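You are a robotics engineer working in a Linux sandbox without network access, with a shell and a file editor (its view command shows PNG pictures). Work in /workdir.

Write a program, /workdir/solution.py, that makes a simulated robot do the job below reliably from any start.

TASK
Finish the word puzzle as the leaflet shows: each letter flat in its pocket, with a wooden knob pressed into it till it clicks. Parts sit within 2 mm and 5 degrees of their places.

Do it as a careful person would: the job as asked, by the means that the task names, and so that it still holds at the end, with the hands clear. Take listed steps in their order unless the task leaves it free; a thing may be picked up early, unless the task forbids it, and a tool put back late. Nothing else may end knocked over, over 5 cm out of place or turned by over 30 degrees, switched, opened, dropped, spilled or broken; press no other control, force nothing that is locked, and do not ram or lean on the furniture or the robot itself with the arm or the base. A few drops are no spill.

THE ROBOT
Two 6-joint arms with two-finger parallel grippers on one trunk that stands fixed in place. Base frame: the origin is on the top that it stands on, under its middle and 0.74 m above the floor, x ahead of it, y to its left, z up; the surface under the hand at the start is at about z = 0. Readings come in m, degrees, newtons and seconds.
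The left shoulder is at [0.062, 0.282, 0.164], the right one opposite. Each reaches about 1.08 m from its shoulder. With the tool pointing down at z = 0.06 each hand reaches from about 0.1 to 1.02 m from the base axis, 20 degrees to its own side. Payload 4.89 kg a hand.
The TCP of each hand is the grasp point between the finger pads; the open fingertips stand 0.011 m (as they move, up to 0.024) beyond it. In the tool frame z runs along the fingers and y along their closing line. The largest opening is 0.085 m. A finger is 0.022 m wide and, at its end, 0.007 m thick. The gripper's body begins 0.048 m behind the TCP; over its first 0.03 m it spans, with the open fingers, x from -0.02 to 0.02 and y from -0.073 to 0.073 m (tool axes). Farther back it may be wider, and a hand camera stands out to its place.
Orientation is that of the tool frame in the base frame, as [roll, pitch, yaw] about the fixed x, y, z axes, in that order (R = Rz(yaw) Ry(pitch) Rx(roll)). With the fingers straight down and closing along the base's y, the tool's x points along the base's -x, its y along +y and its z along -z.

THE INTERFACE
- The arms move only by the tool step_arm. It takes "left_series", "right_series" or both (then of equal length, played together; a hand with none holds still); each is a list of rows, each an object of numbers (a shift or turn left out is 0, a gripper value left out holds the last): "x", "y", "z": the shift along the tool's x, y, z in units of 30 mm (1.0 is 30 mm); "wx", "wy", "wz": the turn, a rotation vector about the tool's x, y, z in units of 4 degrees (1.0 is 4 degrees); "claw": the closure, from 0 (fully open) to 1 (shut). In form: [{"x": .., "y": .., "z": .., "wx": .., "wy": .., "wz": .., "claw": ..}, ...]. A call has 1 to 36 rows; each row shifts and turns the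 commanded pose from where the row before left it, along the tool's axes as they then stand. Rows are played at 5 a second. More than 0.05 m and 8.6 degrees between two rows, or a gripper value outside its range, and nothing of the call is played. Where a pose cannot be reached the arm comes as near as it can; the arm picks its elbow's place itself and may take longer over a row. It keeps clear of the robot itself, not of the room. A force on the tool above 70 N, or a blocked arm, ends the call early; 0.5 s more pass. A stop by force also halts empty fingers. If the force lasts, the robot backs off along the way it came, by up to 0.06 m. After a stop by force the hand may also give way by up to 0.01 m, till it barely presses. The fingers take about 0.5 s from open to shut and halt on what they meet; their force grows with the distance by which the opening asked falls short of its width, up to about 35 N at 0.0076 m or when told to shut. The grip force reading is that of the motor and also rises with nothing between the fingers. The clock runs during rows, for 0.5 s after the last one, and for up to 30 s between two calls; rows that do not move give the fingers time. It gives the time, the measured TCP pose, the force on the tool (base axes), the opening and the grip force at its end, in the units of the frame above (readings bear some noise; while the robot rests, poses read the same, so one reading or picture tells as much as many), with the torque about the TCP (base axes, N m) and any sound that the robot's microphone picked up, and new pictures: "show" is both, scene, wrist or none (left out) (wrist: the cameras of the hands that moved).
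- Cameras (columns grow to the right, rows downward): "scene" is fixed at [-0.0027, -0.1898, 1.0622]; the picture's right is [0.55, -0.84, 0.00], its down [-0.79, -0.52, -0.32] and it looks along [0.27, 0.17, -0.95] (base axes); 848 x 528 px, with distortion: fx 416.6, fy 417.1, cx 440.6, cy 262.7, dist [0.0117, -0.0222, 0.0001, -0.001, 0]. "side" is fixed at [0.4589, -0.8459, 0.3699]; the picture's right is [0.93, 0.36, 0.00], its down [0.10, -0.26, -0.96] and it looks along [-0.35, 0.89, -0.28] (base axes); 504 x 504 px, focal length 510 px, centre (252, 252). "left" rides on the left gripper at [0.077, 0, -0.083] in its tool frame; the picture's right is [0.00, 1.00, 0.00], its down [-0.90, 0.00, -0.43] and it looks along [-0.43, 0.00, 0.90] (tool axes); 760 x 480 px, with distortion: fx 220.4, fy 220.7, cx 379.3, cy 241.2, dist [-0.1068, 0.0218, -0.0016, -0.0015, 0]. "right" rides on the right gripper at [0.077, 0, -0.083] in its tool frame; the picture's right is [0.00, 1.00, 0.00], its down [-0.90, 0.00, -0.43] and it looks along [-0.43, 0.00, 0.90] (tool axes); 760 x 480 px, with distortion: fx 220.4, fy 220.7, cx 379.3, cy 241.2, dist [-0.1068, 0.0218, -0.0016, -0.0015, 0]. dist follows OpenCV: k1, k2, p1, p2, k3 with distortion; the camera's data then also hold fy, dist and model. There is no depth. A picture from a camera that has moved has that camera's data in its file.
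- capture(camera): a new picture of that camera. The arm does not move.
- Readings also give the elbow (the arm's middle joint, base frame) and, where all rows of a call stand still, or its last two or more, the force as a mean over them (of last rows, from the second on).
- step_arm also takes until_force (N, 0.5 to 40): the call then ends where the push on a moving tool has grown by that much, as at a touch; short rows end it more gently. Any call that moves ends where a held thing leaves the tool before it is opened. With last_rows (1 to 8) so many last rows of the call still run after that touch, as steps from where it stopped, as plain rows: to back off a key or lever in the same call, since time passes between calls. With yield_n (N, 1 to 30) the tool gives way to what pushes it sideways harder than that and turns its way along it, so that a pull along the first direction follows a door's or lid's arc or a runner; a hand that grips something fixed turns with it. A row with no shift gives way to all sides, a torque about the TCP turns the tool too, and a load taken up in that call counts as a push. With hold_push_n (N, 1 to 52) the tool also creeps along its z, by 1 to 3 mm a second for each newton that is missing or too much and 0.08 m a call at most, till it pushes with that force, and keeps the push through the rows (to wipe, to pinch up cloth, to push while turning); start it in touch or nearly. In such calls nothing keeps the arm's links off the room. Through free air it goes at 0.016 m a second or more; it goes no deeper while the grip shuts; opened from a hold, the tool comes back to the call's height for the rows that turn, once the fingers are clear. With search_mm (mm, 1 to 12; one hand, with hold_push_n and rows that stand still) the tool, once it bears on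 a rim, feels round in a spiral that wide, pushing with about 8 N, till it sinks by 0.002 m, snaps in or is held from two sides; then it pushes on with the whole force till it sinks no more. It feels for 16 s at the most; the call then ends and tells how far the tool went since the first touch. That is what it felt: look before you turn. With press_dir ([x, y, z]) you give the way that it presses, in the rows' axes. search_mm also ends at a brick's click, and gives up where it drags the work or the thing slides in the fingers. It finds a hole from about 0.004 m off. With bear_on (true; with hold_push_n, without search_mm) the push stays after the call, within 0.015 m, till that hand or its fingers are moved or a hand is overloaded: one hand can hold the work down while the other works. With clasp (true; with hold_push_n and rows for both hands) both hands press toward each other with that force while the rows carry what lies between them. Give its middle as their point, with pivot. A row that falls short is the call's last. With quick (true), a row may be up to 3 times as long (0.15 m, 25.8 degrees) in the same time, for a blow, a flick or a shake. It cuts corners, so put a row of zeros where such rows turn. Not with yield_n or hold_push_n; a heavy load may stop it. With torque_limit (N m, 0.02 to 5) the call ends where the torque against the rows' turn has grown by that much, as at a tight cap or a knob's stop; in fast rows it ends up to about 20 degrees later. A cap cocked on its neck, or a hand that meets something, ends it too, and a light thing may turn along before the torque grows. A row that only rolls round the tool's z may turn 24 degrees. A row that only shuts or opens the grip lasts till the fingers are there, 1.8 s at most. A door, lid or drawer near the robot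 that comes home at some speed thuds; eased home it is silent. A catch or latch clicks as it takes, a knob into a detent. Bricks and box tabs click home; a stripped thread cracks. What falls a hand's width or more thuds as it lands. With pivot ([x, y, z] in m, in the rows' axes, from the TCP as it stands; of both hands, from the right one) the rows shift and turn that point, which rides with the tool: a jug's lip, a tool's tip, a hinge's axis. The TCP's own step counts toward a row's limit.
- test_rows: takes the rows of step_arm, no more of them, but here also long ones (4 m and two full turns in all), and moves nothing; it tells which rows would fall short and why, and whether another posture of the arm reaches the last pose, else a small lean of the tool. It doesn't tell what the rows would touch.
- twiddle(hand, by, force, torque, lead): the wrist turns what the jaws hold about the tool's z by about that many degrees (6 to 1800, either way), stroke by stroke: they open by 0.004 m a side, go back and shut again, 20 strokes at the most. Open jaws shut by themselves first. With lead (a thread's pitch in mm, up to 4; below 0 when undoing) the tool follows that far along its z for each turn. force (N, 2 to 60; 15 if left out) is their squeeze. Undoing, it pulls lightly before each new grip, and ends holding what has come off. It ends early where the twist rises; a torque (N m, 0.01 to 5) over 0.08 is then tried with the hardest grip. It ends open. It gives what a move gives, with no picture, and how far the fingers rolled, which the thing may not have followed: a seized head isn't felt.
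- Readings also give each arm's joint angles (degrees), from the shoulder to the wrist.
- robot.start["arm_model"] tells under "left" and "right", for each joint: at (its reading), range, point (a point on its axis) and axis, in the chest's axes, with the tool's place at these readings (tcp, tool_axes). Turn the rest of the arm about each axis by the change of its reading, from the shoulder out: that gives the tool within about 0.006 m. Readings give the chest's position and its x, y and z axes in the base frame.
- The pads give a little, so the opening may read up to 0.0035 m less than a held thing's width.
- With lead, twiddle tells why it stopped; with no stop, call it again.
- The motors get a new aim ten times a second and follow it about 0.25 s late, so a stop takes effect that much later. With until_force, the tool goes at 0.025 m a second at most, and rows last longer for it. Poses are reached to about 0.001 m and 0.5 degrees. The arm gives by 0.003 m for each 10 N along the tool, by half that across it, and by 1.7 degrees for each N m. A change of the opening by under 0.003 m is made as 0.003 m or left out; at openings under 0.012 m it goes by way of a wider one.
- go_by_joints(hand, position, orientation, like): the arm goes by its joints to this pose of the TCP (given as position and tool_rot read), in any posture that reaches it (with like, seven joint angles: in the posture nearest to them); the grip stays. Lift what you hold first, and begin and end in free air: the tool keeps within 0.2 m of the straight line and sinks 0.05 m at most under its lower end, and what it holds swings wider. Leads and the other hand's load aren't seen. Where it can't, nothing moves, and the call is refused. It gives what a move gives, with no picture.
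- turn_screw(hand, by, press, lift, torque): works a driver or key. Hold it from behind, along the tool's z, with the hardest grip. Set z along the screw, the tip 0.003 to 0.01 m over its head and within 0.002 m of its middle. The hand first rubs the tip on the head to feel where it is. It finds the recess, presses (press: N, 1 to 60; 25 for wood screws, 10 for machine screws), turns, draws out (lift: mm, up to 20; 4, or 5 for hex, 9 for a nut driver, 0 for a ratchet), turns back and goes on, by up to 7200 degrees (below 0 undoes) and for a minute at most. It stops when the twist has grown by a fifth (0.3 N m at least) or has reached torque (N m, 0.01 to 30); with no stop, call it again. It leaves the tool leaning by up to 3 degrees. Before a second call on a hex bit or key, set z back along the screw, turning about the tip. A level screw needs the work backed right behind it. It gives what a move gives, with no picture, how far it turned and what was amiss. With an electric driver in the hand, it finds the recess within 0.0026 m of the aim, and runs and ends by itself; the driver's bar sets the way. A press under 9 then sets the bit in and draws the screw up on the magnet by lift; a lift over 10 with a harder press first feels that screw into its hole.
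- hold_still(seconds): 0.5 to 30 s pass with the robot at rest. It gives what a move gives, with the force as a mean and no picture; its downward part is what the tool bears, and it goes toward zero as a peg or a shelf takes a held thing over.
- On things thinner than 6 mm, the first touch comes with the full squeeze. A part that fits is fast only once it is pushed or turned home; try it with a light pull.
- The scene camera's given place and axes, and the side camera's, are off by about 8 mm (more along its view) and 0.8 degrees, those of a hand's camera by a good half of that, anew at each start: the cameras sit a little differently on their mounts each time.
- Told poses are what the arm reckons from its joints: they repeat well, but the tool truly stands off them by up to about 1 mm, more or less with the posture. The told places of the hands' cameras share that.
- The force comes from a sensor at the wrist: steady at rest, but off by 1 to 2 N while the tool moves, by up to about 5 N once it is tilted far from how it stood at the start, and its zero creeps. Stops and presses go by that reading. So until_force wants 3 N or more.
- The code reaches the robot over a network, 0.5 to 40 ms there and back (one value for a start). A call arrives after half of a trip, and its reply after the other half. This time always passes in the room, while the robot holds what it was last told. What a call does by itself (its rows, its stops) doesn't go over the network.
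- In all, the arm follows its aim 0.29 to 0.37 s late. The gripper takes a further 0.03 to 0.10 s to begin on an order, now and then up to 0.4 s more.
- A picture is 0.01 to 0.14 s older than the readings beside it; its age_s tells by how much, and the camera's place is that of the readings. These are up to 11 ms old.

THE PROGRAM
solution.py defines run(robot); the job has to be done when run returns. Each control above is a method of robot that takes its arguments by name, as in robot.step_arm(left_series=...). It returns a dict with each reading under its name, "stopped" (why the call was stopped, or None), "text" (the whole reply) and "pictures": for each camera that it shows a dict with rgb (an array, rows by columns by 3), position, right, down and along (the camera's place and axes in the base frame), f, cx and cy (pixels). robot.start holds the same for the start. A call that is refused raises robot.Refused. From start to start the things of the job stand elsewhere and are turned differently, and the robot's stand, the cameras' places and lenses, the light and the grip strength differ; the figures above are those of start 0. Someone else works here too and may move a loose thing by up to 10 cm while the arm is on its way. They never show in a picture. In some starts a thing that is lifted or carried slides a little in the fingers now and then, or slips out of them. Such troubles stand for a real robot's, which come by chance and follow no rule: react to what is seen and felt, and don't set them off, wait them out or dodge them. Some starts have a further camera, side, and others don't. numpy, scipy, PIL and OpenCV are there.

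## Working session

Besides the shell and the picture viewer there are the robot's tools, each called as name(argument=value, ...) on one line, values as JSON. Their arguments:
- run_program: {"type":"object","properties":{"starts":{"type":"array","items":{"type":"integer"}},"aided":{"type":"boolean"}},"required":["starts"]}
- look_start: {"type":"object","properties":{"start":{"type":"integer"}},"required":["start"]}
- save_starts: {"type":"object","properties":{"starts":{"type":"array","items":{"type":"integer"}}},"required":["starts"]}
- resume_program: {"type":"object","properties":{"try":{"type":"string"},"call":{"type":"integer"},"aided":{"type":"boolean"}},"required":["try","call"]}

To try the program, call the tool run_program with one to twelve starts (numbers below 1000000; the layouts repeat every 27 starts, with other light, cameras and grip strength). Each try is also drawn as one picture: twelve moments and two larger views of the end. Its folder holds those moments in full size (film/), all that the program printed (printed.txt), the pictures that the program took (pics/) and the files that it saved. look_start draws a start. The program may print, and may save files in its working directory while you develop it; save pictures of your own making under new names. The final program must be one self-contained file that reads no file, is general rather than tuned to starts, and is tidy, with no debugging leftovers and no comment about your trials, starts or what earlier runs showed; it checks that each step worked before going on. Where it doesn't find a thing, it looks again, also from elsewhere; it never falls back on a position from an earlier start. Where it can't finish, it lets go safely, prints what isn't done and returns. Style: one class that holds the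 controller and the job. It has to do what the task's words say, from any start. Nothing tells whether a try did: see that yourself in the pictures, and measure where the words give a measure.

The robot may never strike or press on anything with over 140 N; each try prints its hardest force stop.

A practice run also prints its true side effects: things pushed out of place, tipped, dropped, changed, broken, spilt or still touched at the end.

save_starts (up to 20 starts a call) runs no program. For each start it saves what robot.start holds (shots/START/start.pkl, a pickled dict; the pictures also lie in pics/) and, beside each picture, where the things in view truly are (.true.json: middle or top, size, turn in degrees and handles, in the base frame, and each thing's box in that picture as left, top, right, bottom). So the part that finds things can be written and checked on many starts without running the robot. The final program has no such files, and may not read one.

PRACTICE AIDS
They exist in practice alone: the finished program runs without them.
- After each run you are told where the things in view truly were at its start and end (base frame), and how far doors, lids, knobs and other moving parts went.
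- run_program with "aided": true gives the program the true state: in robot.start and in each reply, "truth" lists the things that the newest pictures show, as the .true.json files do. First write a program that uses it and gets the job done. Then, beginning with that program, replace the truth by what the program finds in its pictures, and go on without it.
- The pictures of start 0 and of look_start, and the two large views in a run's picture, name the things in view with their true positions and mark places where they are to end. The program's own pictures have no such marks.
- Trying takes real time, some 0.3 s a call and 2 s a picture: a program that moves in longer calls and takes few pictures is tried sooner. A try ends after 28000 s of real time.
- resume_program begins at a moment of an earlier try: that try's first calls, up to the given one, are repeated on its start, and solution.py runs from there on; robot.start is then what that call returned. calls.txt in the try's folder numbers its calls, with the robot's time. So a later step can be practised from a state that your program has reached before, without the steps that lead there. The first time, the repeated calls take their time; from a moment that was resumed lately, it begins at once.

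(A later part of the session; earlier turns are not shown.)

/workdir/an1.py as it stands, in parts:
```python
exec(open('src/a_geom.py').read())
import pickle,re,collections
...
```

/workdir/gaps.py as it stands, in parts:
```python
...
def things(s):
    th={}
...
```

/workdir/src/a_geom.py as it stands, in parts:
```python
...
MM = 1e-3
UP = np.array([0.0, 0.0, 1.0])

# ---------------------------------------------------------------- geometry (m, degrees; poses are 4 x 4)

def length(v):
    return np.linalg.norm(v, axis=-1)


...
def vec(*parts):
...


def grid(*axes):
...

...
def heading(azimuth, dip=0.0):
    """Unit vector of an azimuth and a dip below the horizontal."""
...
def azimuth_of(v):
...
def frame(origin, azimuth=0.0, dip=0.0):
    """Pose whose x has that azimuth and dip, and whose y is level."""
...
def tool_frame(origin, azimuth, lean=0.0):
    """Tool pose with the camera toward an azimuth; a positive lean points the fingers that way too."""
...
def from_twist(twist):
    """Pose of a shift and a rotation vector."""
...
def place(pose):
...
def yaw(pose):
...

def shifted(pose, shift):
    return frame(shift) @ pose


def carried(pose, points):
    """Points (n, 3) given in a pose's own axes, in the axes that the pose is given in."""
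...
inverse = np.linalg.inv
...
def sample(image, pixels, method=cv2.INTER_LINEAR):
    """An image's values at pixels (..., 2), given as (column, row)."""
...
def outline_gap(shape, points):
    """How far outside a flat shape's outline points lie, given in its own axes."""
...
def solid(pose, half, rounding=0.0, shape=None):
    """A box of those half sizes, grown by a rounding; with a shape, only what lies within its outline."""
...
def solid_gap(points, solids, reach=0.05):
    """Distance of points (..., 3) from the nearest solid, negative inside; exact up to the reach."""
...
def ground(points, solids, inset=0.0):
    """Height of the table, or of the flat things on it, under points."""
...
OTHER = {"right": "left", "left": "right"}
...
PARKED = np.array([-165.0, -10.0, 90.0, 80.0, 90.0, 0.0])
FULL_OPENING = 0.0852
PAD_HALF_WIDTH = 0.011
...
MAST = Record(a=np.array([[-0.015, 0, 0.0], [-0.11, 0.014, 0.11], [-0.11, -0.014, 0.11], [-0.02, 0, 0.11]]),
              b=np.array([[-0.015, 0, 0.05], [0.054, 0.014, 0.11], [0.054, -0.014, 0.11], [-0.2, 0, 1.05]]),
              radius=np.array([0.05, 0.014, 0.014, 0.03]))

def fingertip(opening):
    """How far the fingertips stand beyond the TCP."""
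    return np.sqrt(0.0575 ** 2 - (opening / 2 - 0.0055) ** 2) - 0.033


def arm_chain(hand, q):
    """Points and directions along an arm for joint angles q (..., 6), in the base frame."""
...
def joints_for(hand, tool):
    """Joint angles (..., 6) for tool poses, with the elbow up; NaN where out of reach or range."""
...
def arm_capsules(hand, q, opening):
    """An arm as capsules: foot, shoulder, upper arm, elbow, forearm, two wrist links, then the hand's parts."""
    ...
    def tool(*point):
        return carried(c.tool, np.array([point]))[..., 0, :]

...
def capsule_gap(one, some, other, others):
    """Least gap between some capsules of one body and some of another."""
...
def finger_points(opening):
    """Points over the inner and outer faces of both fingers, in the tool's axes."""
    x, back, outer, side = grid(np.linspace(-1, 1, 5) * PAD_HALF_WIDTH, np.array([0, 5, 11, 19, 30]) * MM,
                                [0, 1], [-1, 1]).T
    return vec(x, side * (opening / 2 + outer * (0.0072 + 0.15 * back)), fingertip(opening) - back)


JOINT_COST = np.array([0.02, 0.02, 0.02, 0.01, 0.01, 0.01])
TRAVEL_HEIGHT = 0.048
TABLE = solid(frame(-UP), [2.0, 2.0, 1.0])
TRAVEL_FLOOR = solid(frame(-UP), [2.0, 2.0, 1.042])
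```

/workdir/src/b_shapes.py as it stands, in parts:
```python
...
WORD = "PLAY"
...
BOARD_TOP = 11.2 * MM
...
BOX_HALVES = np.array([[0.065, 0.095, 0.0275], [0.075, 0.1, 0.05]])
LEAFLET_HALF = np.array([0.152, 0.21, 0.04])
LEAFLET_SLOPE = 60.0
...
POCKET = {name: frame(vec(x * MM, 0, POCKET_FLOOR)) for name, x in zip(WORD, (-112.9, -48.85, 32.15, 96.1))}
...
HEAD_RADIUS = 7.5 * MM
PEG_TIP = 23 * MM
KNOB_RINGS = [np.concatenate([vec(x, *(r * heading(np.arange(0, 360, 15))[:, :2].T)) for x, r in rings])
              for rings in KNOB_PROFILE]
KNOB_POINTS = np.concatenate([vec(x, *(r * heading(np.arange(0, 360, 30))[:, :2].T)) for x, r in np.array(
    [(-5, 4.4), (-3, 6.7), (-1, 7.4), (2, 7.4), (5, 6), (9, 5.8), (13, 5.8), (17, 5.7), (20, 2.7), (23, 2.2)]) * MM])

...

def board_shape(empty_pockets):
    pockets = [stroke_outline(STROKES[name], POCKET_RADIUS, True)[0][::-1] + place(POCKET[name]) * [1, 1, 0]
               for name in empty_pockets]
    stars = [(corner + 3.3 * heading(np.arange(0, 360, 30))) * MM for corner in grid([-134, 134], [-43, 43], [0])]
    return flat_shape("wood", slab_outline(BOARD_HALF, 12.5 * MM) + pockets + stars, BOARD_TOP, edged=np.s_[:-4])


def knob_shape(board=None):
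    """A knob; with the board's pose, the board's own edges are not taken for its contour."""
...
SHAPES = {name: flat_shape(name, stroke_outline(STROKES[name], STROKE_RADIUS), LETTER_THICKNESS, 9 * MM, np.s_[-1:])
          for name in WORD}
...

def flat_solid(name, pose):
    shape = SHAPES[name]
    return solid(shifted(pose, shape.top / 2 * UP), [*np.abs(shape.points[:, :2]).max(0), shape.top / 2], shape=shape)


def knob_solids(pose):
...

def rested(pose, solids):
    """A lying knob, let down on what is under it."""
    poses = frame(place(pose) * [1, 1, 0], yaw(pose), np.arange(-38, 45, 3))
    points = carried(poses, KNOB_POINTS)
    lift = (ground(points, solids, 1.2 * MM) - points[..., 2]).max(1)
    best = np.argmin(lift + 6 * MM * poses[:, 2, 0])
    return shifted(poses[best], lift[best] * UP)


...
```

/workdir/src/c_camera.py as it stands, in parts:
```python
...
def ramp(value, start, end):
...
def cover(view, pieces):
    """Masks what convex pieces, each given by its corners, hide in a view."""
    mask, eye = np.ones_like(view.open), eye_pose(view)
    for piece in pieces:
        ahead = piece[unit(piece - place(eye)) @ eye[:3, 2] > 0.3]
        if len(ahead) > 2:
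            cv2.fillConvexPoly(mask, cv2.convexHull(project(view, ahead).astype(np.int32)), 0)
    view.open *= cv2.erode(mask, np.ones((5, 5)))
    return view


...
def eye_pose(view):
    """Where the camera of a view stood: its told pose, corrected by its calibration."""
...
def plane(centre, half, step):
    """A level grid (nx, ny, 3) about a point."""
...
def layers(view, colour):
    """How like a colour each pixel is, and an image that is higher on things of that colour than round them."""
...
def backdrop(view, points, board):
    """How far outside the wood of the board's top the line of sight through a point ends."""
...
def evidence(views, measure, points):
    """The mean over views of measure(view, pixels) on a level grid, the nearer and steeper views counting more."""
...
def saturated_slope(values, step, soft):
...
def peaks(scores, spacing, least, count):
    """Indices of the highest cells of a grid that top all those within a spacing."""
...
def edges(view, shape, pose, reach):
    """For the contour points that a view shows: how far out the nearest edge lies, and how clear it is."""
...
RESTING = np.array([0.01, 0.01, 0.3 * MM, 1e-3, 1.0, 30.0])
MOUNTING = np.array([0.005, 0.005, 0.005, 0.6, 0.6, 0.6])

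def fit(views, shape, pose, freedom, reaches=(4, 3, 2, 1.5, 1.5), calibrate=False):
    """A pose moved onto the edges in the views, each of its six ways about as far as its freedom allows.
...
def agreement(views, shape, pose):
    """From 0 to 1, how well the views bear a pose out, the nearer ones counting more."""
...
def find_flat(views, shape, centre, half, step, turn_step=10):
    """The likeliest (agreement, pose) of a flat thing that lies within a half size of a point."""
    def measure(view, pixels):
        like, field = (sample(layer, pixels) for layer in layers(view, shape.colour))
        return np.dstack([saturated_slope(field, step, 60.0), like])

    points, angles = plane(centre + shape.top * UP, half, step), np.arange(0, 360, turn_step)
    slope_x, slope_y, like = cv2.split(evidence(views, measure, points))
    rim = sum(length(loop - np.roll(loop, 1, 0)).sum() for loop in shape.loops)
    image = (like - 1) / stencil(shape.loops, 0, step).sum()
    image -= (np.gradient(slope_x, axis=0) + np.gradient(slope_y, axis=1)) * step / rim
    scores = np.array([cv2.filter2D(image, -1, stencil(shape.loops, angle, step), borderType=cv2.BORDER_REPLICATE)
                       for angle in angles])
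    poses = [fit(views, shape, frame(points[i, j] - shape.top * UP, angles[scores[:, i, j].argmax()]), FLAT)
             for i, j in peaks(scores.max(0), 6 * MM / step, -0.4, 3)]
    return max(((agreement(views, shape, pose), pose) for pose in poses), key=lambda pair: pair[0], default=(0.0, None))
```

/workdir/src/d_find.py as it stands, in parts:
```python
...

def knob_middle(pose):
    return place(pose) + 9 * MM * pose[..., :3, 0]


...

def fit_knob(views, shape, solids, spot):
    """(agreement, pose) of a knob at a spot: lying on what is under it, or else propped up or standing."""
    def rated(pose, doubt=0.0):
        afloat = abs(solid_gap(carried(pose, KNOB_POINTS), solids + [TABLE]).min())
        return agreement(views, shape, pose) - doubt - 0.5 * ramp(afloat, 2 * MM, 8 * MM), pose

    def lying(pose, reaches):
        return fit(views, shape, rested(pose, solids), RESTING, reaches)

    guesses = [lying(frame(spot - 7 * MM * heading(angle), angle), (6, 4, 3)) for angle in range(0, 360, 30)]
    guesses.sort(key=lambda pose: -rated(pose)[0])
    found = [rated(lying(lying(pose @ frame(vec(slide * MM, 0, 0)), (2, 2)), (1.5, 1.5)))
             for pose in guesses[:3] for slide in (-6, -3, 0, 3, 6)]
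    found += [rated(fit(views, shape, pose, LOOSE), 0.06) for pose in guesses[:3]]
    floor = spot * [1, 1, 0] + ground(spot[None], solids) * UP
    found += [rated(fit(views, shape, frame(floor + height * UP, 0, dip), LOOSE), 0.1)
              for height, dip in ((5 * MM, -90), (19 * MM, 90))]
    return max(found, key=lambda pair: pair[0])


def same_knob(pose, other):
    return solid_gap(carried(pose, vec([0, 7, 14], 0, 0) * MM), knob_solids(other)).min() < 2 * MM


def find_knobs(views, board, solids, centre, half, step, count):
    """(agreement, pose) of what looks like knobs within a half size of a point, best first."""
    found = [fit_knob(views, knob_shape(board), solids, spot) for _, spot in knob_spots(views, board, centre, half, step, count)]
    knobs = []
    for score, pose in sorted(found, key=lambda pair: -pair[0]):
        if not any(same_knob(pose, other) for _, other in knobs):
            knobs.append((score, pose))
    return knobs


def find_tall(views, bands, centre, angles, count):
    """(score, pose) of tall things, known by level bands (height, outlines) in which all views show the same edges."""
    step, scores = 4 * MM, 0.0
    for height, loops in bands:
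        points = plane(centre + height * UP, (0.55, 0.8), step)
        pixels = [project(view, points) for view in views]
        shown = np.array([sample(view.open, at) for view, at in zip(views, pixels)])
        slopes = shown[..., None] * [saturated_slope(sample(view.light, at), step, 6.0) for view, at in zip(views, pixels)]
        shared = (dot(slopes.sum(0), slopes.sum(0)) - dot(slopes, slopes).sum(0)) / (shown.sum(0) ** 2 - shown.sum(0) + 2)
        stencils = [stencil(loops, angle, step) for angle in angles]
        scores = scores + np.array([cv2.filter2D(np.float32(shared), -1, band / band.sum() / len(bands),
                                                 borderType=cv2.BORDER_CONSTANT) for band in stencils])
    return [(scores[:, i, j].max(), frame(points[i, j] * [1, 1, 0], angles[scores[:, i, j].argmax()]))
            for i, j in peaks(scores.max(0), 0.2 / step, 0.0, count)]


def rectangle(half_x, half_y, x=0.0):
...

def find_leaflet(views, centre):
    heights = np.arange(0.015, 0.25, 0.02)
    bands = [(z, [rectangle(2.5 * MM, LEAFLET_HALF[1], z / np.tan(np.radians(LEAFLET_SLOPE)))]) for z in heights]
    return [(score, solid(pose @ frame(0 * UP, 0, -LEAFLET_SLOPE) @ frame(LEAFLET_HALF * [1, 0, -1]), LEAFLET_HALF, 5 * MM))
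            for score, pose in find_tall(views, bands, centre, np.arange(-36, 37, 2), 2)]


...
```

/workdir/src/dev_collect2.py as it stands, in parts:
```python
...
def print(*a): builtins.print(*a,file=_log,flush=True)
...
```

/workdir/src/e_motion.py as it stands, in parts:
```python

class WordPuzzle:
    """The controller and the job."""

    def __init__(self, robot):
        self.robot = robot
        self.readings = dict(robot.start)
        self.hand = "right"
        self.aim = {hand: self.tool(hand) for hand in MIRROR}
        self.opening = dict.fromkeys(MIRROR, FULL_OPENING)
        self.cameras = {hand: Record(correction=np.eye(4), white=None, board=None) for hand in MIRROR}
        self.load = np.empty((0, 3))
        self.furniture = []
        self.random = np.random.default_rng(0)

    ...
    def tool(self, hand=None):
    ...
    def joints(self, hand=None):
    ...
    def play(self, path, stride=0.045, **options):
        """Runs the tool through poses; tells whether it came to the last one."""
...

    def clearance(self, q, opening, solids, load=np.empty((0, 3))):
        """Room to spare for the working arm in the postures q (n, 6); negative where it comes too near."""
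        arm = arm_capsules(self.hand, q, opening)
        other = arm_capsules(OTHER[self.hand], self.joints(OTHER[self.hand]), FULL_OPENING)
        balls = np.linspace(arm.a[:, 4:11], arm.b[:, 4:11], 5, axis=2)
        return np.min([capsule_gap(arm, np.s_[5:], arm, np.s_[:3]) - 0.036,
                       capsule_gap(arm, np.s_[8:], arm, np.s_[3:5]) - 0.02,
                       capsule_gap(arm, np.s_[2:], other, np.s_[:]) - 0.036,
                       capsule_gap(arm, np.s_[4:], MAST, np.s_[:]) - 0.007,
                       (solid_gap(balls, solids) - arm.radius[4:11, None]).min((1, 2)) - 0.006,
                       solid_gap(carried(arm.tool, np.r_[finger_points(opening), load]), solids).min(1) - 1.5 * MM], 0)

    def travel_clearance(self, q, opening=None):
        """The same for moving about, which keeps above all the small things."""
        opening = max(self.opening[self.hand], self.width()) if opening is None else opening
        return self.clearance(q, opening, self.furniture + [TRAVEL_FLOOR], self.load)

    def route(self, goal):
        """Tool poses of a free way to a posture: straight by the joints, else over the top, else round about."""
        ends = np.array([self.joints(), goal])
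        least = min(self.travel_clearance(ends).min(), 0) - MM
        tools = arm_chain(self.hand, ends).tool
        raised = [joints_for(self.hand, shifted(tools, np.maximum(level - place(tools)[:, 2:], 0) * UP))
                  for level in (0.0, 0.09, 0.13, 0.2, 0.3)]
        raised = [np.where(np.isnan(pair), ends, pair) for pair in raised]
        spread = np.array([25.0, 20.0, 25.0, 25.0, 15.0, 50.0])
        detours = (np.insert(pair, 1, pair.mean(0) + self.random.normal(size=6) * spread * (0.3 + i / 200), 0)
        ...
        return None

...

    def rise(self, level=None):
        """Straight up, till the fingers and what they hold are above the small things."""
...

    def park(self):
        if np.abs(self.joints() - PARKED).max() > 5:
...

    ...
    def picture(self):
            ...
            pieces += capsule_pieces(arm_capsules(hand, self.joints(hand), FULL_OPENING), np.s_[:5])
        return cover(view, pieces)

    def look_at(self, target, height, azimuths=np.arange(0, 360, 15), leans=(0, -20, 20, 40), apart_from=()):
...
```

```bash
cd /workdir && cat src/dev_collect.py t1.py t4.py; cat runs/013_start1/calls.txt | head -20; ls runs/013_start1 | head -20
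```

```text
import pickle,builtins
_log=open('log.txt','w')
def print(*a): builtins.print(*a,file=_log,flush=True)
def make_view(picture, mount, tool, opening):
    told = from_axes(np.array(picture["position"]), unit(np.array(picture["right"])), unit(np.array(picture["along"])))
    return Record(told=told)

class Collect(WordPuzzle):
    n=0
    def picture(self):
        o=self.robot.capture(camera=self.hand)
        pickle.dump(dict(pic=o['pictures'][self.hand],tool=self.tool(),w=self.width(),hand=self.hand,tag=self.tag,truth=o['truth'],q=self.joints()),open(f'v_{self.n:03d}.pkl','wb')); self.n+=1
        self.truth=o['truth']
        return make_view(o['pictures'][self.hand],None,None,None)
    def play(self,path,**k):
        r=super().play(path,**k)
        e=to_twist(inverse(path[-1])@self.tool())
        print(self.hand,'play',len(path),r,np.round(place(path[-1]),3),'err',np.round(e[:3]*1e3,1),np.round(e[3:],1),self.readings['stopped'] or '',self.readings['time_s'])
        return r

def run(robot):
    c=Collect(robot)
    th={}
    def note(T):
        for t in T:
            if not any(k[0]==t['name'] and length(np.array(k[1])-t['centre'])<.015 for k in th): th[(t['name'],tuple(t['centre']))]=t
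    note(robot.start['truth'])
    c.furniture=[solid(frame(np.array([.7,0,0])),[.3,1,.28])]
    for hand in ('right','left'):
        c.hand=hand; c.rise(.33)
        if hand=='right': print(c.travel(DRAWN_IN))
    c.take_turn('right')
    c.tag='survey'
    for y,az,lean in ((-.15,180,15),(.08,180,15),(.3,180,15)):
        T=tool_frame(np.array([.22,y,.41]),az,lean)@frame(-CAMERA)
        print(c.travel(joints_for('right',T))); c.picture(); note(c.truth)
    by=lambda n:[t for t in th.values() if n in t['name']]
    L=by('leaflet')[0]; a=L['yaw']+90
    c.furniture=[solid(frame(np.array(L['centre']),a,-54)@frame(-.05*UP),[.164,.21,.05],.008)]
    for b in by('supply'): c.furniture.append(solid(frame(np.array(b['centre']),b['yaw']),np.array(b['size'])/2,.01))
    B=by('board')
    B=np.array(B[0]['centre']) if B else np.array(by('block')[0]['centre'])-[.12,0,0]
    c.tag='board'
    for az,dy,h,lean in ((180,.06,.16,0),(180,-.06,.16,0),(90,-.03,.2,0),(0,0,.19,20),(-60,0.03,.2,0)):
        v=c.look_at(B+[0,dy,0],h,np.arange(-30,31,15)+az,(lean,)); print('board',az,v is not None); note(c.truth)
    for t in sorted(by('wooden knob')+by('letter'),key=lambda t:t['centre'][1]):
        c.tag=(t['name'],t['centre']); vs=[]
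        for i in range(2):
            v=c.look_at(np.array(t['centre']),.135,apart_from=vs); print(c.tag,v is not None)
            if v: vs.append(v)
from pv import *
BOARD=board_shape(WORD)
out={}
for run in RUNS:
    V,T=views_of(run); t=time.time()
    a,B=find_flat(V[:3],BOARD,vec(.25,.1,0),(.3,.45),4*MM,6); t1=time.time()-t
    tb=[k for k in T if 'board' in k['name']][0]
    o=f"{run[9:]} survey {a:.2f} {(place(B)-tb['centre'])[:2]*1e3} {yaw(B):.1f} t{t1:.1f}"
    a,B=find_flat(V[3:4],BOARD,place(B),(.17,.17),2.5*MM,4)
    for n in range(4,9):
        B=fit(V[3:n],BOARD,B,FLAT,(8,5,3,2) if n<8 else (8,5,3,2,1.5,1.5),True)
    c=to_twist(V[0].camera.correction)
    res=[np.median(np.abs((e:=edges(v,BOARD,B,1.5*MM)).offset/e.pixel)) for v in V[:8]]
    print(o,f"| {agreement(V[3:8],BOARD,B):.2f}",(place(B)-tb['centre'])[:2]*1e3,f"{yaw(B):.2f}",c[:3]*1e3,c[3:],np.array(res),f't{time.time()-t:.1f}')
    out[run]=(V[0].camera.correction,B)
pickle.dump(out,open('cal.pkl','wb'))
from pv import *
import sys
C=pickle.load(open('cal.pkl','rb'))
ims=[];labs=[]
for run in (RUNS if len(sys.argv)<2 else [r for r in RUNS if r.split('start')[1] in sys.argv[1:]]):
    V,T=views_of(run); V[0].camera.correction,B=C[run]; t=time.time()
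    tags=[]
    for v in V:
        if v.d['tag'][0]=='wooden knob' and v.d['tag'] not in tags: tags.append(v.d['tag'])
    for tag in tags:
        W=[v for v in V if v.d['tag']==tag]
        c=np.array(tag[1]); tr=min([k for k in W[-1].d['truth'] if k['name']=='wooden knob'],key=lambda k:length(c-k['centre'])); c=np.array(tr['centre'])
        t=time.time(); K=find_knobs(W,B,world(run,V,B),c*[1,1,0]+[.005,.005,0],.045,1.2*MM,3)
        K2=sorted(K,key=lambda k:length(knob_middle(k[1])-c))
        if not K2: print(run[9:],'none'); continue
        a,P=K2[0]
        print(f"{run[9:]:>3} z{c[2]*1e3:.0f} a={a:.2f} d={((knob_middle(P)-c)*1e3).round(1)} dip {-np.degrees(np.arcsin(P[2,0])):.1f} others",[f'{k[0]:.2f}' for k in K2[1:]],f't{time.time()-t:.1f}')
        for v in W[:2]:
            ims.append(crop(v,draw(v,[(knob_shape(),P)],z=4),c,30,4)); labs.append(f'{run[9:]} {a:.2f}')
for i in range(0,len(ims),48): mont(ims[i:i+48],f'v/k{i//48}.png',8,240,labs[i:i+48])
1 1.7 s step_arm
2 5.0 s step_arm
3 6.3 s step_arm
4 8.4 s step_arm
5 13.7 s step_arm
6 15.7 s step_arm
7 15.8 s capture
8 18.3 s step_arm
9 18.3 s capture
10 20.6 s step_arm
11 20.6 s capture
12 22.9 s step_arm
13 23.0 s capture
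14 25.3 s step_arm
15 25.3 s capture
16 27.8 s step_arm
17 27.8 s capture
calls.txt
film
film.png
log.txt
pics
printed.txt
solution.py
v_000.pkl
v_001.pkl
v_002.pkl
v_003.pkl
v_004.pkl
v_005.pkl
```

```bash
cd /workdir && cp -r src src_bak1 && python - <<'E'
import re
def sub(f,a,b,n=1):
    s=open(f).read(); assert s.count(a)>=1,(f,a); open(f,'w').write(s.replace(a,b) if n==0 else s.replace(a,b,n))
f='src/a_geom.py'
sub(f,'''        return carried(c.tool, np.array([point]))[..., 0, :]''','''        return carried(c.tool, vec(*point)[..., None, :])[..., 0, :]''')
sub(f,'''                                [0, 1], [-1, 1]).T
    return vec(x, side * (opening / 2 + outer * (0.0072 + 0.15 * back)), fingertip(opening) - back)


JOINT_COST = np.array([0.02, 0.02, 0.02, 0.01, 0.01, 0.01])
TRAVEL_HEIGHT = 0.048
TABLE = solid(frame(-UP), [2.0, 2.0, 1.0])
TRAVEL_FLOOR = solid(frame(-UP), [2.0, 2.0, 1.042])
''','''                                [0, 1], [-1, 1]).T
    opening = np.asarray(opening)[..., None]
    return vec(x, side * (opening / 2 + outer * (0.0072 + 0.15 * back)), fingertip(opening) - back)


def clearance(hand, q, opening, solids, other_q=PARKED):
    """Room to spare for an arm in the postures q (n, 6); negative where it comes too near to anything."""
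    arm, other = arm_capsules(hand, q, opening), arm_capsules(OTHER[hand], other_q, FULL_OPENING)
    balls = np.linspace(arm.a[:, 4:11], arm.b[:, 4:11], 5, axis=2)
    return np.min([capsule_gap(arm, np.s_[5:], arm, np.s_[:3]) - 0.036,
                   capsule_gap(arm, np.s_[8:], arm, np.s_[3:5]) - 0.02,
                   capsule_gap(arm, np.s_[2:], other, np.s_[:]) - 0.036,
                   capsule_gap(arm, np.s_[4:], MAST, np.s_[:]) - 0.007,
                   (solid_gap(balls, solids + [TABLE]) - arm.radius[4:11, None]).min((1, 2)) - 0.005,
                   solid_gap(carried(arm.tool, finger_points(opening)) + MM * UP, solids).min(1) - 1.2 * MM], 0)


def room(hand, tools, opening, solids, lifts=(0.0, 0.012, HOVER)):
    """The least clearance on the way straight down to tool poses (n, 4, 4); negative too where out of reach."""
    spare, opening = np.ones(len(tools)), np.broadcast_to(opening, len(tools))
    for lift in lifts:
        q = joints_for(hand, shifted(tools, lift * UP))
        spare[np.isnan(q[:, 0])] = -1.0
        free = spare > 0
        if free.any():
            spare[free] = np.minimum(spare[free], clearance(hand, q[free], opening[free], solids))
    return spare
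''')
sub(f,'''

def fingertip(opening):''','''JOINT_COST = np.array([0.02, 0.02, 0.02, 0.01, 0.01, 0.01])
HOVER = 0.05
TABLE = solid(frame(-UP), [2.0, 2.0, 1.0])
TRAVEL_FLOOR = solid(frame(-UP), [2.0, 2.0, 1.043])


def fingertip(opening):''')
f='src/b_shapes.py'
sub(f,'def board_shape(empty_pockets):','def board_shape():')
sub(f,'for name in empty_pockets]','for name in WORD]')
sub(f,'board_shape(WORD)','board_shape()')
sub(f,'''

def flat_solid(name, pose):
    shape = SHAPES[name]
    return solid(shifted(pose, shape.top / 2 * UP),''','''SEATED = {name: altered(SHAPES[name], wall=5 * MM) for name in WORD}


def flat_solid(name, pose):
    shape = SHAPES[name]
    return solid(pose @ frame(shape.top / 2 * UP),''')
sub(f,'''def rested(pose, solids):''','''def solids_of(thing):
    return knob_solids(thing.pose) if thing.name == "knob" else [flat_solid(thing.name, thing.pose)]


def points_of(name):
    """Points over a thing's surface, in its own axes."""
    if name == "knob":
        return KNOB_POINTS
    return (SHAPES[name].points[::2, None] + [0 * UP, SHAPES[name].top * UP]).reshape(-1, 3)


def middle(thing):
    return carried(thing.pose, points_of(thing.name)).mean(0)


def rested(pose, solids):''')
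sub('src/a_geom.py','''# ---------------------------------------------------------------- geometry (m, degrees; poses are 4 x 4)

''','''def altered(record, **changes):
    return Record(**{**vars(record), **changes})


# ---------------------------------------------------------------- geometry (m, degrees; poses are 4 x 4)

''')
sub('src/a_geom.py','''def shifted(pose, shift):''','''def dip_of(pose):
    return -np.degrees(np.arcsin(np.clip(pose[..., 2, 0], -1, 1)))


def shifted(pose, shift):''')
f='src/c_camera.py'
sub(f,'''    """Masks what convex pieces, each given by its corners, hide in a view."""''','''    """A view without what convex pieces, each given by its corners, hide in it."""''')
sub(f,'''    view.open *= cv2.erode(mask, np.ones((5, 5)))
    return view
''','''    return altered(view, open=view.open * cv2.erode(mask, np.ones((5, 5))))
''')
sub(f,'''MOUNTING =''','''ASKEW = np.array([0.01, 0.01, 0.01, 10.0, 10.0, 10.0])
NEAR_FLAT = np.array([2 * MM, 2 * MM, 1e-6, 1e-3, 1e-3, 2.0])
MOUNTING =''')
f='src/d_find.py'
s=open(f).read()
a=s.index('def knob_middle'); b=s.index('def fit_knob')
s=s[:a]+'''def best(rated_poses):
    return max(rated_poses, key=lambda pair: pair[0])


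def find_part(views, name, board, centre, half):
    """(agreement, pose) of a letter or the block: on the table, in its pocket, on the board or propped up."""
    shape, floor = SHAPES[name], centre * [1, 1, 0]
    found = [find_flat(views, shape, floor, half, 2.5 * MM)]
    if name in WORD and outline_gap(SHAPES["base"], carried(inverse(board), floor[None]))[0] < 0.05:
        seated = fit(views, SEATED[name], board @ POCKET[name], NEAR_FLAT, (2, 2, 1.5))
        score, raised = find_flat(views, shape, floor + BOARD_TOP * UP, half, 2.5 * MM)
        found += [(agreement(views, SEATED[name], seated) + 0.03, seated), (score - 0.03, raised)]
    if best(found)[0] > 0.1:
        askew = fit(views, shape, best(found)[1], ASKEW, (6, 5, 4, 3, 2, 1.5))
        found.append((agreement(views, shape, askew) - 0.08, askew))
    return best(found)


def knob_spots(views, board, solids, centre, half, step):
    """(strength, point) of the wood-coloured spots with edges that the board does not account for, best first."""
    def measure(view, pixels):
        like, field = (sample(layer, pixels) for layer in layers(view, "wood"))
        blur = np.maximum(length(points - place(eye_pose(view))) / view.focal[0], step)
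        apart = np.abs(backdrop(view, points, board)) > 2.5 * blur
        edged = ramp(length(saturated_slope(field, step, 30.0)), 0.25, 0.75) * cv2.GaussianBlur(like, (0, 0), 1.0)
        return np.dstack([edged * apart, apart])

    points = plane(centre * [1, 1, 0], half, step)
    points[..., 2] = cv2.GaussianBlur(ground(points, solids, -2 * MM), (0, 0), 4 * MM / step) + 7 * MM
    edged, apart = cv2.split(cv2.GaussianBlur(evidence(views, measure, points), (0, 0), 5.5 * MM / step))
    strength = edged / (apart + 0.2)
    return [(strength[cell], points[cell]) for cell in peaks(strength, 9 * MM / step, 0.22, 10)]


'''+s[b:]
s=s.replace('    return max(found, key=lambda pair: pair[0])\n','    return best(found)\n')
a=s.index('def same_knob'); b=s.index('def find_tall')
s=s[:a]+'''def same_knob(pose, other):
    return solid_gap(carried(pose, vec([0, 7, 14], 0, 0) * MM), knob_solids(other)).min() < 0


def find_knobs(views, board, solids, centre, half):
    """Poses of the knobs within a half size of a point."""
    spots = knob_spots(views, board, solids, centre, half, 1.2 * MM)
    found = [fit_knob(views, knob_shape(board), solids, spot) for _, spot in spots[:5]]
    poses = []
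    for score, pose in sorted(found, key=lambda pair: -pair[0]):
        if score > 0.5 and not any(same_knob(pose, other) for other in poses):
            poses.append(pose)
    return poses


'''+s[b:]
a=s.index('def find_leaflet')
s=s[:a]+'''def find_furniture(views, board):
    """Solids round the leaflet, which leans back behind the board, and the supply boxes to either side."""
    centre, slope = place(board) + [0.1, 0, 0], np.tan(np.radians(LEAFLET_SLOPE))
    bands = [(z, [rectangle(2.5 * MM, LEAFLET_HALF[1], z / slope)]) for z in np.arange(0.015, 0.25, 0.02)]
    solids = [solid(foot @ frame(0 * UP, 0, -LEAFLET_SLOPE) @ frame(LEAFLET_HALF * [1, 0, -1]), LEAFLET_HALF + [0, 0.015, 0],
                    5 * MM) for _, foot in find_tall(views, bands, centre, np.arange(-36, 37, 2), 1)]
    for half in BOX_HALVES:
        rim = [rectangle(*half[:2] + 3 * MM), rectangle(*half[:2] - 3 * MM)]
        solids += [solid(shifted(foot, half[2] * UP), half, 8 * MM)
                   for score, foot in find_tall(views, [(2 * half[2], rim)], centre, np.arange(0, 180, 3), 6)
                   if score > 0.12 and abs(place(foot)[1] - centre[1]) > 0.38]
    return solids
'''
open(f,'w').write(s)
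sub('src/c_camera.py','''    return max(((agreement(views, shape, pose), pose) for pose in poses), key=lambda pair: pair[0], default=(0.0, None))''','''    return best([(0.0, frame(centre))] + [(agreement(views, shape, pose), pose) for pose in poses])''')
E
cat > src/d_grips.py <<'E'


# ---------------------------------------------------------------- grips and plans

# Where the fingers take a letter: x and y of the middle between them, their closing direction, the width, a cost.
LETTER_GRIPS = {"P": [(14.9, 7.9, 0, 45.3, 0), (20.5, 7.9, 90, 49.25, 1), (3, 0, 90, 65, 2), (0, -26, 0, 15.5, 4)],
                "L": [(0, -3, 0, 15.5, 0), (0, 10, 0, 15.5, 2), (21, -24.75, 90, 15.5, 3), (3, 0, 90, 65, 1)],
                "A": [(3.14, -17.29, -22.84, 53.9, 0), (-3.14, -17.29, 22.84, 53.9, 0), (0, -24.75, 0, 57.2, 3),
                      (10.4, 0, 112.84, 69.2, 2), (-10.4, 0, 67.16, 69.2, 2)],
                "Y": [(0, -17, 0, 15.5, 0), (0, 24.75, 0, 51.2, 3), (8.9, 0, 70.2, 68.1, 2), (-8.9, 0, -70.2, 68.1, 2)]}
# The same along a lying knob, by head, neck or end to end: x, the closing direction against its axis, width, cost.
KNOB_GRIPS = [(0, 90, 15, 0), (0, 70, 15, 2), (0, 110, 15, 2), (0, 50, 15, 4), (0, 130, 15, 4), (12, 90, 12, 2),
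              (9, 0, 28.3, 3)]


def pinches(pose, contact, closing, width, cost, leans, acrosses, depths, least):
    """Grips on a thing at a pose, the pads' lowest corner going so deep below a point of contact given in its axes.

    The contact lies across from the pads' middle, and at least so far within their edges.
    """
    side, lean, across, depth, spare = grid([-90, 90], leans, np.array(acrosses) * MM, np.array(depths) * MM,
                                            np.array([12, 7, 4]) * MM).T
    point = carried(pose, contact[None] * MM)[0]
    depth = np.minimum(depth, point[2] - MM)
    back = (depth - (PAD_HALF_WIDTH + np.sign(lean) * across) * np.sin(np.radians(np.abs(lean)))) / np.cos(np.radians(lean))
    hold = np.minimum(back, PAD_HALF_WIDTH - np.abs(across))
    tools = tool_frame(point, closing + side, lean) @ frame(vec(-across, 0, back - fingertip(width * MM)))
    cost = cost + np.abs(lean) / 25 + 4 * ramp(hold, 5 * MM, 0) + np.abs(across) / 0.01 + 2 * ramp(spare, 0.012, 0.004)
    grips = Record(tool=tools, held=inverse(tools) @ pose, width=width * MM + 0 * spare, opening=width * MM + spare, cost=cost)
    return chosen(grips, hold >= least * MM)


def chosen(grips, which):
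    return Record(**{key: values[which] for key, values in vars(grips).items()})


def joined(sets):
    return Record(**{key: np.concatenate([vars(grips)[key] for grips in sets]) for key in vars(sets[0])})


def grips_on(thing, for_setting=False):
    """All the ways to take a thing; for setting a knob, only those that leave its peg free to go in."""
    pose = thing.pose
    if thing.name in WORD:
        return joined([pinches(pose, vec(x, y, 9.5), yaw(pose) + closing, width, cost, [0, 15, -15, 30, -30, 42, -42],
                               [0, 4.5, -4.5, 7.5, -7.5], [4.5], 2.5)
                       for x, y, closing, width, cost in LETTER_GRIPS[thing.name]])
    if for_setting:
        grips = pinches(pose, vec(0, 0, 0), yaw(pose) + 90, 15, 0, [38, 45, 52, 58], [-6.4], [6.4], 3.0)
        grips.cost += np.abs(np.degrees(np.arccos(grips.held[:, 2, 0])) - 31) / 5
        return chosen(grips, grips.held[:, 2, 0] > 0.5)
    options = ([0, 20, -20, 40, -40, 52, -52], [0, 4, -4, 7.5, -7.5], [6, 4, 2.5, 1.5, 0.8], 0.7)
    if abs(dip_of(pose)) > 65:
        rolls = [pose @ from_twist(vec(0, 0, 0, roll, 0, 0)) for roll in range(0, 360, 30)]
        x, width = (0, 15) if dip_of(pose) > 0 else (12, 12)
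        return joined([pinches(roll, vec(x, 0, 0), azimuth_of(roll[:3, 1]), width, 0, *options) for roll in rolls])
    return joined([pinches(pose, vec(x, 0, 0), yaw(pose) + closing, width, cost, *options)
                   for x, closing, width, cost in KNOB_GRIPS if closing == 90 or abs(dip_of(pose)) < 30])


def tightness(spare):
    return 5 * ramp(spare, 3 * MM, 0)


def free_grips(hand, thing, others, for_setting=False):
    """The grips that a hand can come down to and close, past the other things, cheapest first."""
    grips = grips_on(thing, for_setting)
    grips = chosen(grips, room(hand, grips.tool, grips.width, others, [0.0]) > 0)
    spare = room(hand, grips.tool, grips.opening, others + solids_of(thing))
    grips.cost = grips.cost + tightness(spare) + 1e3 * (spare <= 0)
    return chosen(grips, np.argsort(grips.cost)[:min((spare > 0).sum(), 200)])


def delivery(hand, grips, goals, goal_costs, others):
    """The cheapest (grip, number of a goal) by which a hand can set a thing down at one of these poses, or None."""
    tools = (goals @ inverse(grips.held)[:, None]).reshape(-1, 4, 4)
    grip, goal = np.divmod(np.arange(len(tools)), len(goals))
    cost = grips.cost[grip] + goal_costs[goal] + np.abs(joints_for(hand, tools) - joints_for(hand, grips.tool)[grip]) @ JOINT_COST
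    order = np.argsort(cost)[:np.isfinite(cost).sum()]
    for start in range(0, min(len(order), 6000), 300):
        batch = order[start:start + 300]
        spare = room(hand, shifted(tools[batch], 6 * MM * UP), grips.opening[grip[batch]], others, [0.0, HOVER - 6 * MM])
        if (spare > 0).any():
            cheapest = batch[np.argmin(cost[batch] + tightness(spare) + 1e3 * (spare <= 0))]
            return chosen(grips, grip[cheapest]), goal[cheapest]
    return None


def spare_places(thing, others):
    """Poses on bare table for a thing to wait at, and their costs."""
    spots = grid(np.arange(0.14, 0.5, 0.03), np.arange(-0.3, 0.31, 0.03), [0])
    rims = spots[:, None] + (0.02 if thing.name == "knob" else 0.04) * heading(np.arange(0, 360, 30)) + 5 * MM * UP
    gaps, way = solid_gap(rims, others).min(1), length(spots - middle(thing))
    costs = way / 0.15 + 6 * ramp(gaps, 0.05, 0.015) + 5 * ramp(spots[:, 0], 0.22, 0.1) + 5 * (way < 0.04)
    some = [i for i in np.argsort(costs) if gaps[i] > 0.015][:12]
    number, angle = grid(some, np.arange(0, 360, 30)).T
    number = number.astype(int)
    if thing.name == "knob":
        return frame(spots[number] + HEAD_RADIUS * UP - 7 * MM * heading(angle), angle, 7.0), costs[number]
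    return frame(spots[number], angle) @ frame(-points_of(thing.name).mean(0) * [1, 1, 0]), costs[number]
E
python - <<'E'
f='/workdir/src/e_motion.py'
s=open(f).read()
a=s.index('    def clearance(self'); b=s.index('    def route(self')
s=s[:a]+'''    def travel_clearance(self, q, opening=None):
        """Room to spare in postures for moving about, which keeps above all the small things."""
        opening = max(self.opening[self.hand], self.width()) if opening is None else opening
        solids = self.furniture + [TRAVEL_FLOOR]
        load = solid_gap(carried(arm_chain(self.hand, q).tool, self.load), solids).min(1, initial=1.0) - 2 * MM
        return np.minimum(clearance(self.hand, q, opening, solids, self.joints(OTHER[self.hand])), load)

'''+s[b:]
a=s.index('    def rise(self'); b=s.index('    def park(self')
s=s[:a]+'''    def rise(self, level=HOVER):
        """Straight up, till the fingers and what they hold are above the small things."""
        for _ in range(3):
            lift = level - carried(self.tool(), np.r_[finger_points(self.width()), self.load])[:, 2].min()
            if lift < 3 * MM:
                return
            self.play([shifted(self.aim[self.hand], lift * UP)], stride=0.02)

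    def lower(self, goal):
        """Gently down to a pose or to a touch; gives how far above that pose the tool has stopped."""
        last = np.inf
        while True:
            arrived = self.play([goal], stride=0.005, until_force=TOUCH)
            short = place(self.tool())[2] - place(goal)[2]
            if arrived or last - short < MM:
                return short
            last = short

'''+s[b:]
s=s.replace('''

class WordPuzzle:''','''

TOUCH = 5.0


class WordPuzzle:''')
s=s.replace('''        self.furniture = []
''','''        self.furniture = [solid(frame(vec(0.7, 0, 0)), [0.3, 1.0, 0.28])]
        self.flats = {}
        self.knobs = []
        self.fixed = {}
''')
s=s.replace('''        return cover(view, pieces)
''','''        return cover(view, pieces + [carried(knob.pose, KNOB_POINTS) for knob in self.fixed.values()])
''')
open(f,'w').write(s)
E
cat > tg.py <<'E'
src=''.join(open(f'/workdir/src/{p}.py').read() for p in ('a_geom','b_shapes','c_camera','d_find','d_grips'))
exec(compile(src,'src','exec'))
import time
for t,fs in ((Record(name='P',pose=frame(vec(.3,-.1,0),20)),0),(Record(name='A',pose=frame(vec(.3,-.1,0),20)),0),(Record(name='knob',pose=frame(vec(.3,-.1,.0075),20,7)),0),(Record(name='knob',pose=frame(vec(.3,-.1,.0075),20,7)),1),(Record(name='knob',pose=frame(vec(.3,-.1,.0053),20,-90)),0)):
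    t0=time.time(); g=grips_on(t,fs); B=frame(vec(.2,.1,0),-90); O=[flat_solid(n,B) for n in('board','base','stops')]
    f=free_grips('right',t,O,fs); t1=time.time()
    G,c=spare_places(t,O); d=delivery('right',f,G,c,O)
    print(t.name,len(g.cost),len(f.cost),f.cost[:3].round(1),'%.2f %.2f'%(t1-t0,time.time()-t1),d[0].cost,d[0].opening,dip_of(d[0].tool).round(),yaw(d[0].tool).round(),place(G[d[1]]).round(2),yaw(G[d[1]]).round())
    if fs: print(dip_of(g.tool).round(),yaw(g.tool).round(),g.cost.round(1),carried(g.tool,finger_points(g.width))[...,2].min(1).round(4))
E
python tg.py
```

```text
P 312 200 [0.4 0.4 0.8] 0.08 0.05 0.39999999999999963 0.057300000000000004 -0.0 -70.0 [ 0.34 -0.1   0.  ] 30.0
A 390 200 [0.4 0.4 0.4] 0.09 0.05 0.39999999999999963 0.0659 -0.0 -93.0 [ 0.35 -0.11  0.  ] 0.0
knob 2094 200 [0.  0.  0.4] 0.45 0.05 0.0 0.027 -0.0 20.0 [ 0.34 -0.12  0.01] 0.0
knob 12 6 [4.3 5.3 6.3] 0.01 0.03 4.279226560649755 0.027 -45.0 20.0 [ 0.31 -0.15  0.01] 0.0
[-38. -38. -38. -45. -45. -45. -52. -52. -52. -58. -58. -58.] [20. 20. 20. 20. 20. 20. 20. 20. 20. 20. 20. 20.] [5.3 6.6 7.3 4.3 5.5 6.3 3.1 4.4 5.1 4.5 5.7 6.5] [0.0011 0.0011 0.0011 0.0011 0.0011 0.0011 0.0011 0.0011 0.0011 0.0011
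 0.0011 0.0011]Traceback (most recent call last):
  File "/workdir/tg.py", line 8, in <module>
    print(t.name,len(g.cost),len(f.cost),f.cost[:3].round(1),'%.2f %.2f'%(t1-t0,time.time()-t1),d[0].cost,d[0].opening,dip_of(d[0].tool).round(),yaw(d[0].tool).round(),place(G[d[1]]).round(2),yaw(G[d[1]]).round())
                                                                                                ~^^^
TypeError: 'NoneType' object is not subscriptable
```

```bash
cd /workdir && python - <<'E'
f='/workdir/src/d_grips.py'
s=open(f).read()
a=s.index('    if abs(dip_of(pose)) > 65:'); b=s.index('def tightness')
s=s[:a]+'''    if abs(dip_of(pose)) > 65:
        rolls = [pose @ from_twist(vec(0, 0, 0, roll, 0, 0)) for roll in range(0, 360, 30)]
        x, width = (0, 15) if dip_of(pose) > 0 else (12, 12)
        grips = joined([pinches(roll, vec(x, 0, 0), azimuth_of(roll[:3, 1]), width, 0, *options) for roll in rolls])
    else:
        grips = joined([pinches(pose, vec(x, 0, 0), yaw(pose) + closing, width, cost, *options)
                        for x, closing, width, cost in KNOB_GRIPS if closing == 90 or abs(dip_of(pose)) < 30])
    return chosen(grips, (frame(0 * UP, 0, LYING_DIP) @ inverse(grips.held))[:, 2, 2] < -0.55)


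'''+s[b:]
s=s.replace('angle, 7.0)','angle, LYING_DIP)').replace('.sum(), 200)','.sum(), 300)')
open(f,'w').write(s)
f='/workdir/src/b_shapes.py'
s=open(f).read()
s=s.replace('PEG_TIP = 23 * MM\n','PEG_TIP = 23 * MM\nPEG_ROOT = 17.2 * MM\nHEAD_TOP = 5 * MM\nLYING_DIP = 7.0\n')
open(f,'w').write(s)
E
cat >> tg.py <<'E'
for xy in ((.3,-.1),(.4,.25),(.12,.25),(.12,-.1)):
  o=''
  for az in range(0,360,30):
    f=free_grips('right',Record(name='knob',pose=frame(vec(*xy,.0075),az,7)),O,1); o+=f' {az}:'+(str(int(-dip_of(f.tool[0]).round())) if len(f.cost) else '-')
  print(xy,o)
E
python tg.py | tail -5
```

```text
knob 216 102 [4. 4. 4.] 0.07 0.05 5.21617498459584 0.024 -52.0 -100.0 [ 0.35 -0.1   0.01] 90.0
(0.3, -0.1)  0:52 30:- 60:- 90:38 120:52 150:52 180:52 210:52 240:52 270:52 300:45 330:52
(0.4, 0.25)  0:52 30:52 60:- 90:52 120:52 150:52 180:52 210:38 240:- 270:- 300:52 330:52
(0.12, 0.25)  0:52 30:- 60:- 90:- 120:52 150:52 180:52 210:45 240:- 270:- 300:- 330:-
(0.12, -0.1)  0:52 30:- 60:- 90:- 120:- 150:52 180:52 210:52 240:52 270:38 300:- 330:-
```

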